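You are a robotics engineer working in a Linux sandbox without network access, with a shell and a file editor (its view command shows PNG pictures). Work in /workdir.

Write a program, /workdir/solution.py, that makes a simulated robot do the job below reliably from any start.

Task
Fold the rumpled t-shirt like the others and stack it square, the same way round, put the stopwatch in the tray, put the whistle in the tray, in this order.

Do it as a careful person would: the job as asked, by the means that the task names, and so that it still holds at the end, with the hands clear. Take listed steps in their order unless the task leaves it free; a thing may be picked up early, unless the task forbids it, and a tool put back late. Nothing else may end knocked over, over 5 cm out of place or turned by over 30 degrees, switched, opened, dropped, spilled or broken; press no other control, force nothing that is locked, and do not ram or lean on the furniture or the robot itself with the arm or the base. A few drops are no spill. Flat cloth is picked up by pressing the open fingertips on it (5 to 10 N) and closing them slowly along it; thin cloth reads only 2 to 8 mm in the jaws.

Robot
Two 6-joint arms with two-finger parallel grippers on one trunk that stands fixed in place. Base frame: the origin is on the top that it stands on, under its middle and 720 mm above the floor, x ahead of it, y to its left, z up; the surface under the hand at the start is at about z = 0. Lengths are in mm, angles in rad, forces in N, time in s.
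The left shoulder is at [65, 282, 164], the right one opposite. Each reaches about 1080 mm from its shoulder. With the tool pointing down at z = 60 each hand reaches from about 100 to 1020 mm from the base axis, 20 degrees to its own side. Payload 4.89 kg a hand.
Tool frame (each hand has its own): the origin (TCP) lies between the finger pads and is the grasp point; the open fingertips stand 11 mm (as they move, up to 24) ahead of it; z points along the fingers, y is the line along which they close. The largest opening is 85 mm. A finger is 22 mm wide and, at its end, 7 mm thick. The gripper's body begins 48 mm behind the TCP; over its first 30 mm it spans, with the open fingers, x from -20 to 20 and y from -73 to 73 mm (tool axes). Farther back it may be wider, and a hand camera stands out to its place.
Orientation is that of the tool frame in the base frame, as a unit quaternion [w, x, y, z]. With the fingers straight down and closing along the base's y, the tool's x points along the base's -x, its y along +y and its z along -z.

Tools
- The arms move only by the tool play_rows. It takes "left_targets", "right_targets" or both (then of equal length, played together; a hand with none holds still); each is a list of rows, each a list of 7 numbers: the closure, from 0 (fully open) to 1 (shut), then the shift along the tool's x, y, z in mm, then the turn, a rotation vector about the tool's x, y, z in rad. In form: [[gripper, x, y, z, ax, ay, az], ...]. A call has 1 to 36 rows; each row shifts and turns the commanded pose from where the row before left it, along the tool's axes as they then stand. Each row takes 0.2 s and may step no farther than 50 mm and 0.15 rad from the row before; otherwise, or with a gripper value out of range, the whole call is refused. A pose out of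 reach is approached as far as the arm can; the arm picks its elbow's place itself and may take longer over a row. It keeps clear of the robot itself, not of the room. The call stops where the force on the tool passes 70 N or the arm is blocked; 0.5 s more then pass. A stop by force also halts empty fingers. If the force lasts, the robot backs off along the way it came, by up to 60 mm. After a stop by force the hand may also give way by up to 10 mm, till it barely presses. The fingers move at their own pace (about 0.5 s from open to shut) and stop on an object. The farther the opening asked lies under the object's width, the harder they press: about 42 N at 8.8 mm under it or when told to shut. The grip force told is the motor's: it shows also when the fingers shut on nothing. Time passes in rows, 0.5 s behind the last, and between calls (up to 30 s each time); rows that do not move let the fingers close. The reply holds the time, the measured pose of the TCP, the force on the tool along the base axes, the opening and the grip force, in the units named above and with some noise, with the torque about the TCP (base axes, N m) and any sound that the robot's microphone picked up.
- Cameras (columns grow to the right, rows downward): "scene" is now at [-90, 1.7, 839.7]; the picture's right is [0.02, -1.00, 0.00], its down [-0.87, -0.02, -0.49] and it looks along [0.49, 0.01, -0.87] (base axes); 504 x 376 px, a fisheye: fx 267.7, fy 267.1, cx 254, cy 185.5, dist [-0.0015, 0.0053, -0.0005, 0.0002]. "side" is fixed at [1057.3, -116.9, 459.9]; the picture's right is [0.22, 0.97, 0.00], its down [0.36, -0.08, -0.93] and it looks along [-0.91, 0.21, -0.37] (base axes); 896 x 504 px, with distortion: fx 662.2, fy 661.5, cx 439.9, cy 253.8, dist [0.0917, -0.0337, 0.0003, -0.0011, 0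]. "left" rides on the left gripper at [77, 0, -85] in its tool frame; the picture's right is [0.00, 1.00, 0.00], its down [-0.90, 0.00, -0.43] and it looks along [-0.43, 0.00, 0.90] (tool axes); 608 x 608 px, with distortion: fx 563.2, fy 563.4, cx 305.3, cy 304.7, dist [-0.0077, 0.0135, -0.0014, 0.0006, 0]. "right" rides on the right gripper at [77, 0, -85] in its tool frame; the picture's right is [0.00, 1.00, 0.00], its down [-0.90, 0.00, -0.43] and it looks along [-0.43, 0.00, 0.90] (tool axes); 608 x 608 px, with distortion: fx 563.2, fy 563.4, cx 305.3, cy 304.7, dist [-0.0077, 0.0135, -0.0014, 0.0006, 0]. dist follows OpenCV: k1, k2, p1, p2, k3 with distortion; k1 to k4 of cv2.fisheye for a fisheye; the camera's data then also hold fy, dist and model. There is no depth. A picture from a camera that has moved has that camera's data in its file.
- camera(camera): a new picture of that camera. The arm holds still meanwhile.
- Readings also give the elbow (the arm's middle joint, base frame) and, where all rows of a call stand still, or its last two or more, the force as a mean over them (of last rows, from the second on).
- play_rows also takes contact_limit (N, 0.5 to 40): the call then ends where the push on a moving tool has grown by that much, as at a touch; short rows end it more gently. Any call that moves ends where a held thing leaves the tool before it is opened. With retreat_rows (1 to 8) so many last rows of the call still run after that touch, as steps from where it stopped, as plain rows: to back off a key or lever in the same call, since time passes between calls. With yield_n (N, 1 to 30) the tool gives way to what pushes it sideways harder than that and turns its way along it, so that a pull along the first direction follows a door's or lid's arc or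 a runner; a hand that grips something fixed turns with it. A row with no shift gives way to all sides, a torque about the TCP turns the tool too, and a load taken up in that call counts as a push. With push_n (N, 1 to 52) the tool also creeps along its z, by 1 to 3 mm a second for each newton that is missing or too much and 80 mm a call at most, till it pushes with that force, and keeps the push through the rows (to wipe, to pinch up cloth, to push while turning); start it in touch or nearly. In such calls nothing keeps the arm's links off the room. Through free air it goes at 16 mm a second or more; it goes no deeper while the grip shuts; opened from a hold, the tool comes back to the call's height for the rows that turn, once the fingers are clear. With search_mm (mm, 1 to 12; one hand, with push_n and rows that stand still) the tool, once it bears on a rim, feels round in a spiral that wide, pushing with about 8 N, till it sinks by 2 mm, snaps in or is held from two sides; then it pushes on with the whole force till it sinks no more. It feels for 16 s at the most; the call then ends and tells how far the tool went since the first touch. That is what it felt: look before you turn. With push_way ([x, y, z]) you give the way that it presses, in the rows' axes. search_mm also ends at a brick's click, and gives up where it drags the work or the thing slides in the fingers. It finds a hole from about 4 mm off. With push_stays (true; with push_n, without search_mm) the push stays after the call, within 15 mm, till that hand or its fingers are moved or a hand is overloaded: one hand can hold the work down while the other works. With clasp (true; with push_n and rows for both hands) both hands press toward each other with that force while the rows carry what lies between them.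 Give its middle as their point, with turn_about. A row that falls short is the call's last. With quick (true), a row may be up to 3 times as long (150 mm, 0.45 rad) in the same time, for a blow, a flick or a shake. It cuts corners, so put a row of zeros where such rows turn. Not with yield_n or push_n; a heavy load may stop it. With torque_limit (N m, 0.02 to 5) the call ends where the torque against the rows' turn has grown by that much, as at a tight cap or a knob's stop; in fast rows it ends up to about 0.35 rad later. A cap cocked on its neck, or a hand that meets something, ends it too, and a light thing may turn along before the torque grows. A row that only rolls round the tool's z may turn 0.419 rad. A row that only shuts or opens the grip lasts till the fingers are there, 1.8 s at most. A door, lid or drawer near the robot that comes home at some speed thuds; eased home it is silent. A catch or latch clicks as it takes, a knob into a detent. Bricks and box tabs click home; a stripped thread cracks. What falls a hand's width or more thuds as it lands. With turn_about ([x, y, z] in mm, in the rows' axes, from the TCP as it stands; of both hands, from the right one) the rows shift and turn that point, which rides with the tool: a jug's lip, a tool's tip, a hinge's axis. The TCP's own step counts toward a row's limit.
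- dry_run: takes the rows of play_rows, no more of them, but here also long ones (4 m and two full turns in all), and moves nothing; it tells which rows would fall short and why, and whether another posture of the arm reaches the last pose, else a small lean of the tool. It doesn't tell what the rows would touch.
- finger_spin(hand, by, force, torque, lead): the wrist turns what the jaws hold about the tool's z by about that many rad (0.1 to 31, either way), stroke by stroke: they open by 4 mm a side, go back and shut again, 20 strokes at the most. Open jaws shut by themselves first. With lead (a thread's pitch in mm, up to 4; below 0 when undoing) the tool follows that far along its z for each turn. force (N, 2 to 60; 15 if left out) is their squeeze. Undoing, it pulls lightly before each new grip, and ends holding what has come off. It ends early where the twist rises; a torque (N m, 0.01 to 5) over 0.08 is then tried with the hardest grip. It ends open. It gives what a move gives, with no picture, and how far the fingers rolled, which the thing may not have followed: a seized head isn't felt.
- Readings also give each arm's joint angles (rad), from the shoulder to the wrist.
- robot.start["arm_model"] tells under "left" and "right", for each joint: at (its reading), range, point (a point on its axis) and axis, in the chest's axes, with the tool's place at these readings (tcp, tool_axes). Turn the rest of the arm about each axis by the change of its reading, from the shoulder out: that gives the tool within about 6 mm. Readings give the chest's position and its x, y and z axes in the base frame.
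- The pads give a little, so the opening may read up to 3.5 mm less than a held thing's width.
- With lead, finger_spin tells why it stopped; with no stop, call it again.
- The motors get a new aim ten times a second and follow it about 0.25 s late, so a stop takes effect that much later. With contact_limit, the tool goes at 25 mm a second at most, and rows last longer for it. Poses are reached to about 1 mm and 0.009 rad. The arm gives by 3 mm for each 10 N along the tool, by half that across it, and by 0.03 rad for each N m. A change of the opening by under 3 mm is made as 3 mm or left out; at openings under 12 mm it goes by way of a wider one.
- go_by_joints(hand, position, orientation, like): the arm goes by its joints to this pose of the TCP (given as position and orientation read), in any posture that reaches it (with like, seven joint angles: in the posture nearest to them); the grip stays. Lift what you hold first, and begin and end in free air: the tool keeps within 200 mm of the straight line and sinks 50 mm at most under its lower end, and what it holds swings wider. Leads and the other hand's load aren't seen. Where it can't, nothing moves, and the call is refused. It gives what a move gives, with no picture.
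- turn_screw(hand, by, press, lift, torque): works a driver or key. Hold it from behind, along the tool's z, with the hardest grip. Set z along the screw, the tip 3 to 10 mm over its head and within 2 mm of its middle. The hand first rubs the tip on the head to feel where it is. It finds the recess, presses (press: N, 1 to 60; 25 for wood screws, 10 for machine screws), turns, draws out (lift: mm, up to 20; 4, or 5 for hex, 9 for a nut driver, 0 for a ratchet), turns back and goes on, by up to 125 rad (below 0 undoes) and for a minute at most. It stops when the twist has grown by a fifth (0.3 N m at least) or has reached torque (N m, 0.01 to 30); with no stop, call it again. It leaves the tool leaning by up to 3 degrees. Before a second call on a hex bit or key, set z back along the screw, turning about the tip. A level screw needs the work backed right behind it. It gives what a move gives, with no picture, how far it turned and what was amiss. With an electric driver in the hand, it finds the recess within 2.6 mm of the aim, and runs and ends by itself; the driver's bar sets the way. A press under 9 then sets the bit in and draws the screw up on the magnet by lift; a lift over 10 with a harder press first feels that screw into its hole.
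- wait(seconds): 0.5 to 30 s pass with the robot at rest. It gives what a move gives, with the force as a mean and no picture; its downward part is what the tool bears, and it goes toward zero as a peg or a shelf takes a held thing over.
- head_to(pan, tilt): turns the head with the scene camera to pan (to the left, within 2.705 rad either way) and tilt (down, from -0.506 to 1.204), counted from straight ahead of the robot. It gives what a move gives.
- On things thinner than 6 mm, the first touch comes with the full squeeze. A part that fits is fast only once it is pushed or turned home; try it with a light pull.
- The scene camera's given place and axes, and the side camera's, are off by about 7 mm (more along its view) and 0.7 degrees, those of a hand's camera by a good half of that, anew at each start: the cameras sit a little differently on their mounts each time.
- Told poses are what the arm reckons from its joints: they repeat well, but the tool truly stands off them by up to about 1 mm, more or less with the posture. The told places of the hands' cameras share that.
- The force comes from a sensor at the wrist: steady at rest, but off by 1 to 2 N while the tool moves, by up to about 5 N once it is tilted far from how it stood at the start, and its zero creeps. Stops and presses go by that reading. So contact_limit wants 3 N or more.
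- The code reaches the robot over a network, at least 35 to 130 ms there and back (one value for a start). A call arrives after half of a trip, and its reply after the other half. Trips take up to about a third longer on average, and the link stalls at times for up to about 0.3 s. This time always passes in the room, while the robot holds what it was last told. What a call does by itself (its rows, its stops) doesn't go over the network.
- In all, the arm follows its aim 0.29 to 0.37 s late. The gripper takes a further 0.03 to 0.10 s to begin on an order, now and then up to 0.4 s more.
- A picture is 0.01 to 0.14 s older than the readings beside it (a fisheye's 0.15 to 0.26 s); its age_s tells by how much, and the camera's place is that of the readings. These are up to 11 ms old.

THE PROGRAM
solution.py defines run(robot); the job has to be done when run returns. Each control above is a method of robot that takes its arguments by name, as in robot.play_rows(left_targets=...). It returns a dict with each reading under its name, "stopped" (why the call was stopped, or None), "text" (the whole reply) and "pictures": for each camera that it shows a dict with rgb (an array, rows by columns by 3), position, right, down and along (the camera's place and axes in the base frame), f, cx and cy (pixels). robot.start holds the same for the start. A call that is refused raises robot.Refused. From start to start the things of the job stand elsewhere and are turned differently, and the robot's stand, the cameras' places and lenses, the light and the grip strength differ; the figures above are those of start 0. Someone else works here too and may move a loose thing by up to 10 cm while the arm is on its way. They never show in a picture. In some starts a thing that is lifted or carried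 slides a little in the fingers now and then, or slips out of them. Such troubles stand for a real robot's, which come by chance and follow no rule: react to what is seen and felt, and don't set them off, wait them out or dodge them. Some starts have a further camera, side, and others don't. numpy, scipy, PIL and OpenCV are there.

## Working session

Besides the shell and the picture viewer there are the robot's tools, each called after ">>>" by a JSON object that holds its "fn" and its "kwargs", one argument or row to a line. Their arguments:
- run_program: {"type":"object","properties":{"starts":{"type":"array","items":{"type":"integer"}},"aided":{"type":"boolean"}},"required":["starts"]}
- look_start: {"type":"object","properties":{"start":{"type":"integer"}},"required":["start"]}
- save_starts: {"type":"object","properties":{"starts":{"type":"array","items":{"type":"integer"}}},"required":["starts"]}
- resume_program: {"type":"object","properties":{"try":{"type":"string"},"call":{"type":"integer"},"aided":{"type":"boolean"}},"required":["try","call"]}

Start 0 reads:
time: 0.0
left_position: [473.3, 301.1, 361.5]
left_orientation: [0.0, 0.0, 1.0, 0.0]
left_contact_force: [0.0, 0.0, 0.0]
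left_torque: [0.0, 0.0, 0.0]
left_opening: 85.1
left_gripper_force: 0.1
left_joint angles: [-0.037, -0.195, 0.0, 1.709, 1.513, 1.571, -0.037]
left_elbow: [-22.1, 410.1, 581.2]
right_position: [531.2, -182.2, 351.5]
right_orientation: [0.0, 0.0, 1.0, 0.001]
right_contact_force: [0.0, 0.0, 0.0]
right_torque: [0.0, 0.0, 0.0]
right_opening: 85.1
right_gripper_force: 0.0
right_joint angles: [0.209, 0.044, 0.0, 1.515, 1.559, 1.569, 0.211]
right_elbow: [75.9, -408.9, 589.1]
chest position: [0.0, 0.1, 164.1]
chest axes: [[1.0, 0.0, 0.0], [0.0, 1.0, 0.0], [0.0, 0.0, 1.0]]
head pan, tilt: [0.024, 1.058]
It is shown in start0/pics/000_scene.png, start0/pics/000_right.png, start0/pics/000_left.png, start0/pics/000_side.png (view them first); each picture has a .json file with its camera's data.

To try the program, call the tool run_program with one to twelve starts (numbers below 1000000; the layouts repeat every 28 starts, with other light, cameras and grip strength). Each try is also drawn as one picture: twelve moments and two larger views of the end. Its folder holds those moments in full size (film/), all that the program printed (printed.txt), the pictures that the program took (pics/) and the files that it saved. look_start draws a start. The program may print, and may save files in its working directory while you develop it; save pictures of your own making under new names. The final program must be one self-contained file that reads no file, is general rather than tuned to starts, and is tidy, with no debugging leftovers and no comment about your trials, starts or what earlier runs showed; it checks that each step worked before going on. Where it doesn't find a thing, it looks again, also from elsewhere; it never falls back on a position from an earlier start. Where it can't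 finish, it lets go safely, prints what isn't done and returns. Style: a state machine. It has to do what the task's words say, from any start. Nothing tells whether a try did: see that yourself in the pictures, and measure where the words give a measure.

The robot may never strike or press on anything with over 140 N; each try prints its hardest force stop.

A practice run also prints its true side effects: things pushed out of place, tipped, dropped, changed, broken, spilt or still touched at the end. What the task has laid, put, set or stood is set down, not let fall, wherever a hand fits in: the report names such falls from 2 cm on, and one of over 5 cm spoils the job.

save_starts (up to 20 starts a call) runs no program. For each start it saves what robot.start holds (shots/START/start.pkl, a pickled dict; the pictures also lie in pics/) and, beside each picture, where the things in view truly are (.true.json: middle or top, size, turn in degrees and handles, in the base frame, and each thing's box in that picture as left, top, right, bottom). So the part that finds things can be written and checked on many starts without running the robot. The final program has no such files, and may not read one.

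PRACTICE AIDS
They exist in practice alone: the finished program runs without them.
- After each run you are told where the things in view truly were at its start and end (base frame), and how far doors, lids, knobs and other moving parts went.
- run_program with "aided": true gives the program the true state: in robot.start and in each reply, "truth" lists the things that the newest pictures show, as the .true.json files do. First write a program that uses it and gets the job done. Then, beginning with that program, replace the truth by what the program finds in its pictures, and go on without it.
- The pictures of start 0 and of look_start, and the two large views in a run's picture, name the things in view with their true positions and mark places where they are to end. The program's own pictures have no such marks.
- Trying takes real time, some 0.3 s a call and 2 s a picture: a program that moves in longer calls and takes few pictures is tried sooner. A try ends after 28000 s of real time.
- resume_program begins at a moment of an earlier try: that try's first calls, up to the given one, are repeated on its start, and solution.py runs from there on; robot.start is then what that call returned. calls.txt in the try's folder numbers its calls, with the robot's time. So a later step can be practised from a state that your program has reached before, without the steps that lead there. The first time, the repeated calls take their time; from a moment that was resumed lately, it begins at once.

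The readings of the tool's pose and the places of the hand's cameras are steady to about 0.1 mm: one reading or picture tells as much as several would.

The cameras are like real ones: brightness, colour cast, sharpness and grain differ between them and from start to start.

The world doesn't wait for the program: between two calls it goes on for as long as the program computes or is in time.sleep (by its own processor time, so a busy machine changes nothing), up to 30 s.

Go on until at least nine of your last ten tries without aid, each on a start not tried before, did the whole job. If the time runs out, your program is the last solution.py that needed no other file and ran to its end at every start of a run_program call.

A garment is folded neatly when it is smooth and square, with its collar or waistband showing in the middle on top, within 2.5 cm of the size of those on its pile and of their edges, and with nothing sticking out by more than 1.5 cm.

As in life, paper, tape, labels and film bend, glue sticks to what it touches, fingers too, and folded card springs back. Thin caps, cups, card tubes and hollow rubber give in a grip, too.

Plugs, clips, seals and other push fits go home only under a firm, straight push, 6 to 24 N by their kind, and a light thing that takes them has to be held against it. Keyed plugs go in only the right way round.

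```bash
cd /workdir; ls -laR . | head -50; for f in start0/pics/*.json; do echo $f; cat $f; echo; done; nproc; free -g; python3 -c "import cv2, numpy, scipy; print(cv2.__version__, numpy.__version__, scipy.__version__)"
```

```text
.:
total 16
drwxr-xr-x  4 agent agent 4096 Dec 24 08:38 .
drwxr-xr-x 22 root  root  4096 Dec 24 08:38 ..
drwxr-xr-x  2 agent agent 4096 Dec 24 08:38 pics
drwxr-xr-x  3 agent agent 4096 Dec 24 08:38 start0

./pics:
total 8
drwxr-xr-x 2 agent agent 4096 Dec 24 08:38 .
drwxr-xr-x 4 agent agent 4096 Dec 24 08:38 ..

./start0:
total 12
drwxr-xr-x 3 agent agent 4096 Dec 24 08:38 .
drwxr-xr-x 4 agent agent 4096 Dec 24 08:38 ..
drwxr-xr-x 2 agent agent 4096 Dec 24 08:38 pics

./start0/pics:
total 1740
drwxr-xr-x 2 agent agent   4096 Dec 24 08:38 .
drwxr-xr-x 3 agent agent   4096 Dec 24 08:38 ..
-rw-r--r-- 1 agent agent    269 Jan  1  1970 000_left.json
-rw-r--r-- 1 agent agent 475912 Jan  1  1970 000_left.png
-rw-r--r-- 1 agent agent    273 Jan  1  1970 000_right.json
-rw-r--r-- 1 agent agent 491511 Jan  1  1970 000_right.png
-rw-r--r-- 1 agent agent    270 Jan  1  1970 000_scene.json
-rw-r--r-- 1 agent agent 254190 Jan  1  1970 000_scene.png
-rw-r--r-- 1 agent agent    275 Jan  1  1970 000_side.json
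-rw-r--r-- 1 agent agent 527939 Jan  1  1970 000_side.png
start0/pics/000_left.json
{"position": [396.4, 301.5, 445.7], "right": [0.0001, 1.0, 0.0007], "down": [0.902, -0.0004, 0.4317], "along": [0.4317, 0.0006, -0.902], "f": 563.2, "cx": 305.3, "cy": 304.7, "fy": 563.4, "dist": [-0.0077, 0.0135, -0.0014, 0.0006, 0], "model": "radial", "age_s": 0.023}
start0/pics/000_right.json
{"position": [453.7, -181.9, 435.9], "right": [-0.0002, 1.0, 0.0019], "down": [0.9019, -0.0007, 0.4318], "along": [0.4318, 0.0018, -0.9019], "f": 563.2, "cx": 305.3, "cy": 304.7, "fy": 563.4, "dist": [-0.0077, 0.0135, -0.0014, 0.0006, 0], "model": "radial", "age_s": 0.045}
start0/pics/000_scene.json
{"position": [-90.0, 1.7, 839.7], "right": [0.0236, -0.9997, 0.0], "down": [-0.8711, -0.0206, -0.4908], "along": [0.4906, 0.0116, -0.8713], "f": 267.7, "cx": 254.0, "cy": 185.5, "fy": 267.1, "dist": [-0.0015, 0.0053, -0.0005, 0.0002], "model": "fisheye", "age_s": 0.236}
start0/pics/000_side.json
{"position": [1057.3, -116.9, 459.9], "right": [0.2226, 0.9749, 0.0], "down": [0.3602, -0.0823, -0.9292], "along": [-0.9059, 0.2069, -0.3695], "f": 662.2, "cx": 439.9, "cy": 253.8, "fy": 661.5, "dist": [0.0917, -0.0337, 0.0003, -0.0011, 0], "model": "radial", "age_s": 0.075}
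2
               total        used        free      shared  buff/cache   available
Mem:               3           0           3           0           0           3
Swap:              0           0           0
4.12.0 2.3.5 1.16.1
```

View /workdir/start0/pics/000_scene.png

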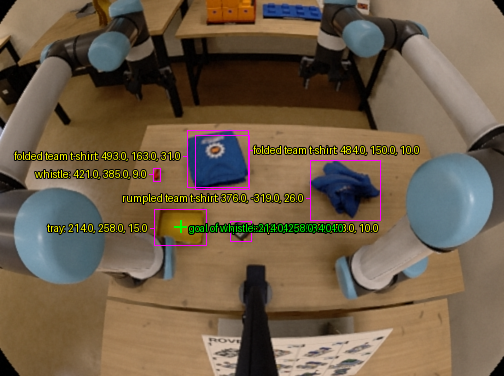

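View /workdir/start0/pics/000_right.png

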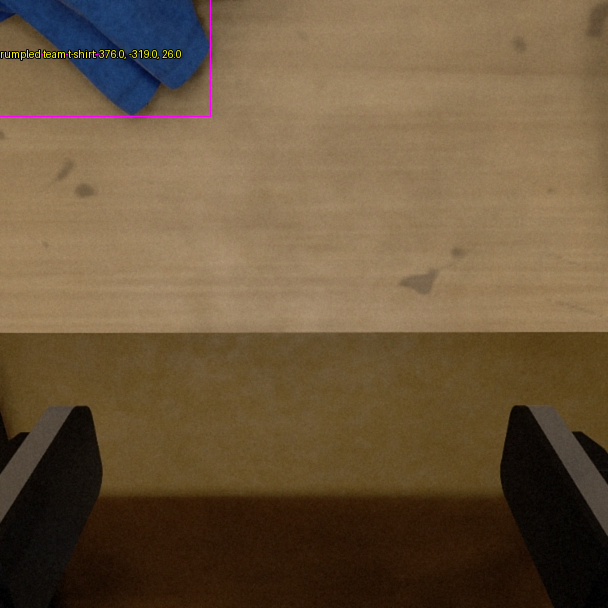

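View /workdir/start0/pics/000_left.png

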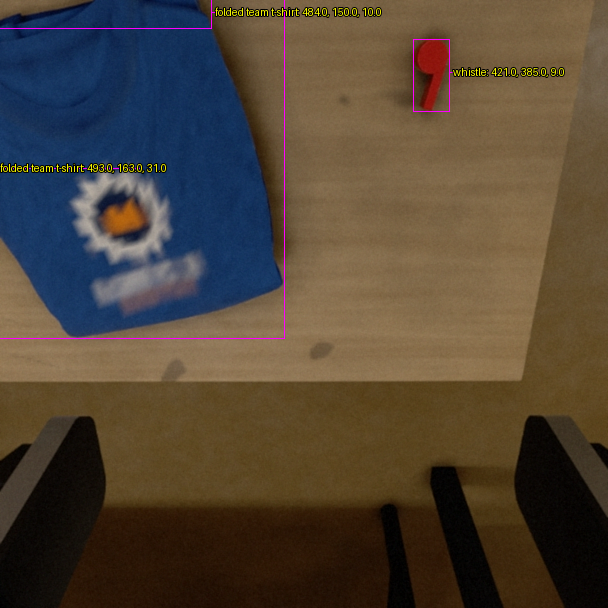

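View /workdir/start0/pics/000_side.png

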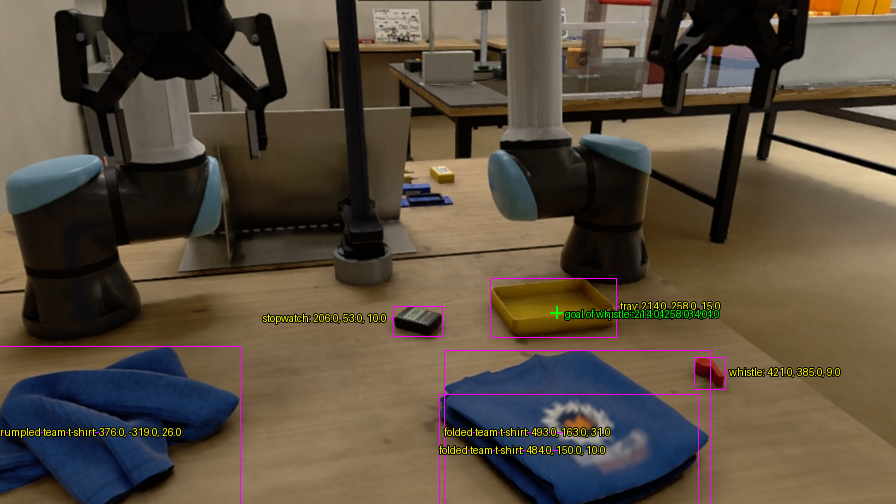

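>>> {"fn": "save_starts", "kwargs": {
  "starts": [0,1,2,3,4,5,6,7,8,9,10,11,12,13,14,15,16,17,18,19]
}}

```text
shots/0: start.pkl, pics/000_scene.true.json, pics/000_right.true.json, pics/000_left.true.json, pics/000_side.true.json
shots/1: start.pkl, pics/000_scene.true.json, pics/000_right.true.json, pics/000_left.true.json, pics/000_side.true.json
shots/2: start.pkl, pics/000_scene.true.json, pics/000_right.true.json, pics/000_left.true.json, pics/000_side.true.json
shots/3: start.pkl, pics/000_scene.true.json, pics/000_right.true.json, pics/000_left.true.json, pics/000_side.true.json
shots/4: start.pkl, pics/000_scene.true.json, pics/000_right.true.json, pics/000_left.true.json, pics/000_side.true.json
shots/5: start.pkl, pics/000_scene.true.json, pics/000_right.true.json, pics/000_left.true.json, pics/000_side.true.json
shots/6: start.pkl, pics/000_scene.true.json, pics/000_right.true.json, pics/000_left.true.json, pics/000_side.true.json
shots/7: start.pkl, pics/000_scene.true.json, pics/000_right.true.json, pics/000_left.true.json, pics/000_side.true.json
shots/8: start.pkl, pics/000_scene.true.json, pics/000_right.true.json, pics/000_left.true.json, pics/000_side.true.json
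shots/9: start.pkl, pics/000_scene.true.json, pics/000_right.true.json, pics/000_left.true.json, pics/000_side.true.json
shots/10: start.pkl, pics/000_scene.true.json, pics/000_right.true.json, pics/000_left.true.json, pics/000_side.true.json
shots/11: start.pkl, pics/000_scene.true.json, pics/000_right.true.json, pics/000_left.true.json, pics/000_side.true.json
shots/12: start.pkl, pics/000_scene.true.json, pics/000_right.true.json, pics/000_left.true.json, pics/000_side.true.json
shots/13: start.pkl, pics/000_scene.true.json, pics/000_right.true.json, pics/000_left.true.json, pics/000_side.true.json
shots/14: start.pkl, pics/000_scene.true.json, pics/000_right.true.json, pics/000_left.true.json, pics/000_side.true.json
shots/15: start.pkl, pics/000_scene.true.json, pics/000_right.true.json, pics/000_left.true.json, pics/000_side.true.json
shots/16: start.pkl, pics/000_scene.true.json, pics/000_right.true.json, pics/000_left.true.json, pics/000_side.true.json
shots/17: start.pkl, pics/000_scene.true.json, pics/000_right.true.json, pics/000_left.true.json, pics/000_side.true.json
shots/18: start.pkl, pics/000_scene.true.json, pics/000_right.true.json, pics/000_left.true.json, pics/000_side.true.json
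shots/19: start.pkl, pics/000_scene.true.json, pics/000_right.true.json, pics/000_left.true.json, pics/000_side.true.json
```

>>> {"fn": "save_starts", "kwargs": {
  "starts": [20,21,22,23,24,25,26,27]
}}

```text
shots/20: start.pkl, pics/000_scene.true.json, pics/000_right.true.json, pics/000_left.true.json, pics/000_side.true.json
shots/21: start.pkl, pics/000_scene.true.json, pics/000_right.true.json, pics/000_left.true.json, pics/000_side.true.json
shots/22: start.pkl, pics/000_scene.true.json, pics/000_right.true.json, pics/000_left.true.json, pics/000_side.true.json
shots/23: start.pkl, pics/000_scene.true.json, pics/000_right.true.json, pics/000_left.true.json, pics/000_side.true.json
shots/24: start.pkl, pics/000_scene.true.json, pics/000_right.true.json, pics/000_left.true.json, pics/000_side.true.json
shots/25: start.pkl, pics/000_scene.true.json, pics/000_right.true.json, pics/000_left.true.json, pics/000_side.true.json
shots/26: start.pkl, pics/000_scene.true.json, pics/000_right.true.json, pics/000_left.true.json, pics/000_side.true.json
shots/27: start.pkl, pics/000_scene.true.json, pics/000_right.true.json, pics/000_left.true.json, pics/000_side.true.json
```

```bash
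cd /workdir; ls shots/0 shots/0/pics; cat shots/0/pics/000_scene.true.json; echo; python3 -c "
import pickle
d=pickle.load(open('shots/0/start.pkl','rb'))
for k,v in d.items():
    if k=='pictures':
        for c,p in v.items(): print(c,{a:(b if a!='rgb' else b.shape) for a,b in p.items()})
    else: print(k,':',v)
"; pip list 2>/dev/null; which gcc g++ cc clang
```

```text
shots/0:
pics
start.pkl

shots/0/pics:
000_left.json
000_left.png
000_left.true.json
000_right.json
000_right.png
000_right.true.json
000_scene.json
000_scene.png
000_scene.true.json
000_side.json
000_side.png
000_side.true.json
{"time_s": 0.0, "things": [{"name": "rumpled team t-shirt", "centre": [376.0, -319.0, 26.0], "corners": [[504.0, -307.0, 5.0], [391.0, -186.0, 30.0], [257.0, -334.0, 3.0], [364.0, -469.0, 8.0]], "top_z": 80.0, "own_corners": [[434.0, -306.0, 6.0], [400.0, -348.0, 2.0], [372.0, -285.0, 1.0], [353.0, -464.0, 7.0]], "lies_open": 0.21, "neck": [330.0, -350.0, 2.0], "box": [310, 160, 380, 220]}, {"name": "stopwatch", "centre": [206.0, 53.0, 10.0], "size": [46.0, 64.0, 20.0], "yaw": 140.0, "tilt": 0, "foot_top_z": [0.0, 20.0], "box": [230, 221, 251, 241]}, {"name": "match tray", "top": [214.0, 258.0, 4.0], "size": [154.0, 109.0], "yaw": -89.0}, {"name": "whistle", "centre": [421.0, 385.0, 9.0], "size": [45.0, 22.0, 18.0], "yaw": -13.0, "tilt": 0, "foot_top_z": [0.0, 18.0], "box": [153, 168, 160, 181]}, {"name": "folded team t-shirt", "centre": [493.0, 163.0, 31.0], "size": [215.0, 244.0, 21.0], "yaw": 107.0, "tilt": 0, "foot_top_z": [21.0, 41.0], "box": [187, 130, 248, 187]}, {"name": "folded team t-shirt", "centre": [484.0, 150.0, 10.0], "size": [215.0, 244.0, 21.0], "yaw": 104.0, "tilt": 0, "foot_top_z": [-2.0, 22.0], "box": [195, 135, 249, 189]}, {"name": "tray", "centre": [214.0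, 258.0, 15.0], "size": [160.0, 115.0, 30.0], "yaw": -89.0, "tilt": 0, "foot_top_z": [0.0, 30.0], "box": [154, 209, 206, 245]}]}
stopped : None
text : time: 0.0
left_position: [473.3, 301.1, 361.5]
left_orientation: [0.0, 0.0, 1.0, 0.0]
left_contact_force: [0.0, 0.0, 0.0]
left_torque: [0.0, 0.0, 0.0]
left_opening: 85.1
left_gripper_force: 0.1
left_joint angles: [-0.037, -0.195, 0.0, 1.709, 1.513, 1.571, -0.037]
left_elbow: [-22.1, 410.1, 581.2]
right_position: [531.2, -182.2, 351.5]
right_orientation: [0.0, 0.0, 1.0, 0.001]
right_contact_force: [0.0, 0.0, 0.0]
right_torque: [0.0, 0.0, 0.0]
right_opening: 85.1
right_gripper_force: 0.0
right_joint angles: [0.209, 0.044, 0.0, 1.515, 1.559, 1.569, 0.211]
right_elbow: [75.9, -408.9, 589.1]
chest position: [0.0, 0.1, 164.1]
chest axes: [[1.0, 0.0, 0.0], [0.0, 1.0, 0.0], [0.0, 0.0, 1.0]]
head pan, tilt: [0.024, 1.058]
time : 0.0
left_position : [473.3, 301.1, 361.5]
left_orientation : [0.0, 0.0, 1.0, 0.0]
left_contact_force : [0.0, 0.0, 0.0]
left_torque : [0.0, 0.0, 0.0]
left_opening : 85.1
left_gripper_force : 0.1
left_joint angles : [-0.037, -0.195, 0.0, 1.709, 1.513, 1.571, -0.037]
left_elbow : [-22.1, 410.1, 581.2]
right_position : [531.2, -182.2, 351.5]
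right_orientation : [0.0, 0.0, 1.0, 0.001]
right_contact_force : [0.0, 0.0, 0.0]
right_torque : [0.0, 0.0, 0.0]
right_opening : 85.1
right_gripper_force : 0.0
right_joint angles : [0.209, 0.044, 0.0, 1.515, 1.559, 1.569, 0.211]
right_elbow : [75.9, -408.9, 589.1]
chest position : [0.0, 0.1, 164.1]
chest axes : [[1.0, 0.0, 0.0], [0.0, 1.0, 0.0], [0.0, 0.0, 1.0]]
head pan, tilt : [0.024, 1.058]
scene {'position': array([-90. ,   1.7, 839.7]), 'right': array([ 0.0236, -0.9997,  0.    ]), 'down': array([-0.8711, -0.0206, -0.4908]), 'along': array([ 0.4906,  0.0116, -0.8713]), 'f': 267.7, 'cx': 254.0, 'cy': 185.5, 'fy': 267.1, 'dist': array([-0.0015,  0.0053, -0.0005,  0.0002]), 'model': 'fisheye', 'age_s': 0.236, 'rgb': (376, 504, 3)}
right {'position': array([ 453.7, -181.9,  435.9]), 'right': array([-2.0e-04,  1.0e+00,  1.9e-03]), 'down': array([ 9.019e-01, -7.000e-04,  4.318e-01]), 'along': array([ 0.4318,  0.0018, -0.9019]), 'f': 563.2, 'cx': 305.3, 'cy': 304.7, 'fy': 563.4, 'dist': array([-0.0077,  0.0135, -0.0014,  0.0006,  0.    ]), 'model': 'radial', 'age_s': 0.045, 'rgb': (608, 608, 3)}
left {'position': array([396.4, 301.5, 445.7]), 'right': array([1.e-04, 1.e+00, 7.e-04]), 'down': array([ 9.020e-01, -4.000e-04,  4.317e-01]), 'along': array([ 4.317e-01,  6.000e-04, -9.020e-01]), 'f': 563.2, 'cx': 305.3, 'cy': 304.7, 'fy': 563.4, 'dist': array([-0.0077,  0.0135, -0.0014,  0.0006,  0.    ]), 'model': 'radial', 'age_s': 0.023, 'rgb': (608, 608, 3)}
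side {'position': array([1057.3, -116.9,  459.9]), 'right': array([0.2226, 0.9749, 0.    ]), 'down': array([ 0.3602, -0.0823, -0.9292]), 'along': array([-0.9059,  0.2069, -0.3695]), 'f': 662.2, 'cx': 439.9, 'cy': 253.8, 'fy': 661.5, 'dist': array([ 0.0917, -0.0337,  0.0003, -0.0011,  0.    ]), 'model': 'radial', 'age_s': 0.075, 'rgb': (504, 896, 3)}
arm_model : {'left': {'at': [-0.03648, -0.19583, 0.0, 1.70903, 1.51337, 1.57115, -0.037], 'range': [[-2.96706, 2.96706], [-1.65806, 1.95477], [0.0, 0.0], [0.03491, 2.86234], [-1.15192, 4.76475], [-2.96706, 2.96706], [-3.05433, 3.05433]], 'point': [[60.0, 420.0, 0.0], [65.0, 282.1, 0.0], [65.0, 282.1, 0.0], [-22.4, 410.0, 416.9], [368.7, 424.3, 439.5], [373.4, 297.4, 439.5], [473.3, 301.1, 339.5]], 'axis': [[0.0, 0.0, -1.0], [-0.0365, 0.9993, 0.0], [0.0, 0.0, 0.0], [-0.0365, 0.9993, 0.0], [0.0365, -0.9993, 0.0], [0.9993, 0.0365, 0.0002], [-0.0002, -0.0003, 1.0]], 'slides': [False, False, False, False, False, False, False], 'tcp': [473.3, 301.1, 197.5], 'tool_axes': [[-1.0, 0.0005, -0.0002], [0.0005, 1.0, 0.0003], [0.0002, 0.0003, -1.0]]}, 'right': {'at': [0.21014, 0.04276, 0.0, 1.51582, 1.5591, 1.56957, 0.21049], 'range': [[-2.96706, 2.96706], [-1.65806, 1.95477], [0.0, 0.0], [0.03491, 2.86234], [-1.15192, 4.76475], [-2.96706, 2.96706], [-3.05433, 3.05433]], 'point': [[60.0, -420.0, 0.0], [31.2, -285.0, 0.0], [31.2, -285.0, 0.0], [76.3, -409.4, 424.6], [459.7, -327.6, 429.5], [433.2, -203.4, 429.5], [531.0, -182.4, 329.5]], 'axis': [[0.0, 0.0, 1.0], [-0.2085, 0.978, 0.0], [0.0, 0.0, 0.0], [-0.2085, 0.978, 0.0], [0.2085, -0.978, 0.0], [-0.978, -0.2085, -0.0007], [0.0004, 0.0014, -1.0]], 'slides': [False, False, False, False, False, False, False], 'tcp': [531.1, -182.2, 187.5], 'tool_axes': [[-1.0, 0.0003, -0.0004], [0.0003, 1.0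, 0.0014], [0.0004, 0.0014, -1.0]]}}which: no gcc in (/usr/local/sbin:/usr/local/bin:/usr/sbin:/usr/bin:/sbin:/bin)
which: no g++ in (/usr/local/sbin:/usr/local/bin:/usr/sbin:/usr/bin:/sbin:/bin)
which: no cc in (/usr/local/sbin:/usr/local/bin:/usr/sbin:/usr/bin:/sbin:/bin)
which: no clang in (/usr/local/sbin:/usr/local/bin:/usr/sbin:/usr/bin:/sbin:/bin)
```

```bash
cd /workdir; mkdir -p dev v; cat > dev/mont.py <<'E'
import cv2,numpy as np,sys
def mont(ims,cols,out,labels=None):
    h=max(i.shape[0] for i in ims);w=max(i.shape[1] for i in ims)
    rows=(len(ims)+cols-1)//cols
    M=np.zeros((rows*h,cols*w,3),np.uint8)
    for k,i in enumerate(ims):
        if i.ndim==2: i=cv2.cvtColor(i,cv2.COLOR_GRAY2BGR)
        r,c=divmod(k,cols); M[r*h:r*h+i.shape[0],c*w:c*w+i.shape[1]]=i
        if labels: cv2.putText(M,str(labels[k]),(c*w+4,r*h+18),0,0.6,(0,255,255),2)
    cv2.imwrite(out,M)
E
python3 -c "
import sys;sys.path.insert(0,'dev')
from mont import *
for j in range(3):
    R=list(range(j*12,min(28,j*12+12)))
    ims=[cv2.resize(cv2.imread(f'shots/{i}/pics/000_scene.png')[80:330,60:460],None,fx=1.6,fy=1.6,interpolation=cv2.INTER_CUBIC) for i in R]
    mont(ims,3,f'v/sc{j}.png',R)
"
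```

```text
(no output)
```

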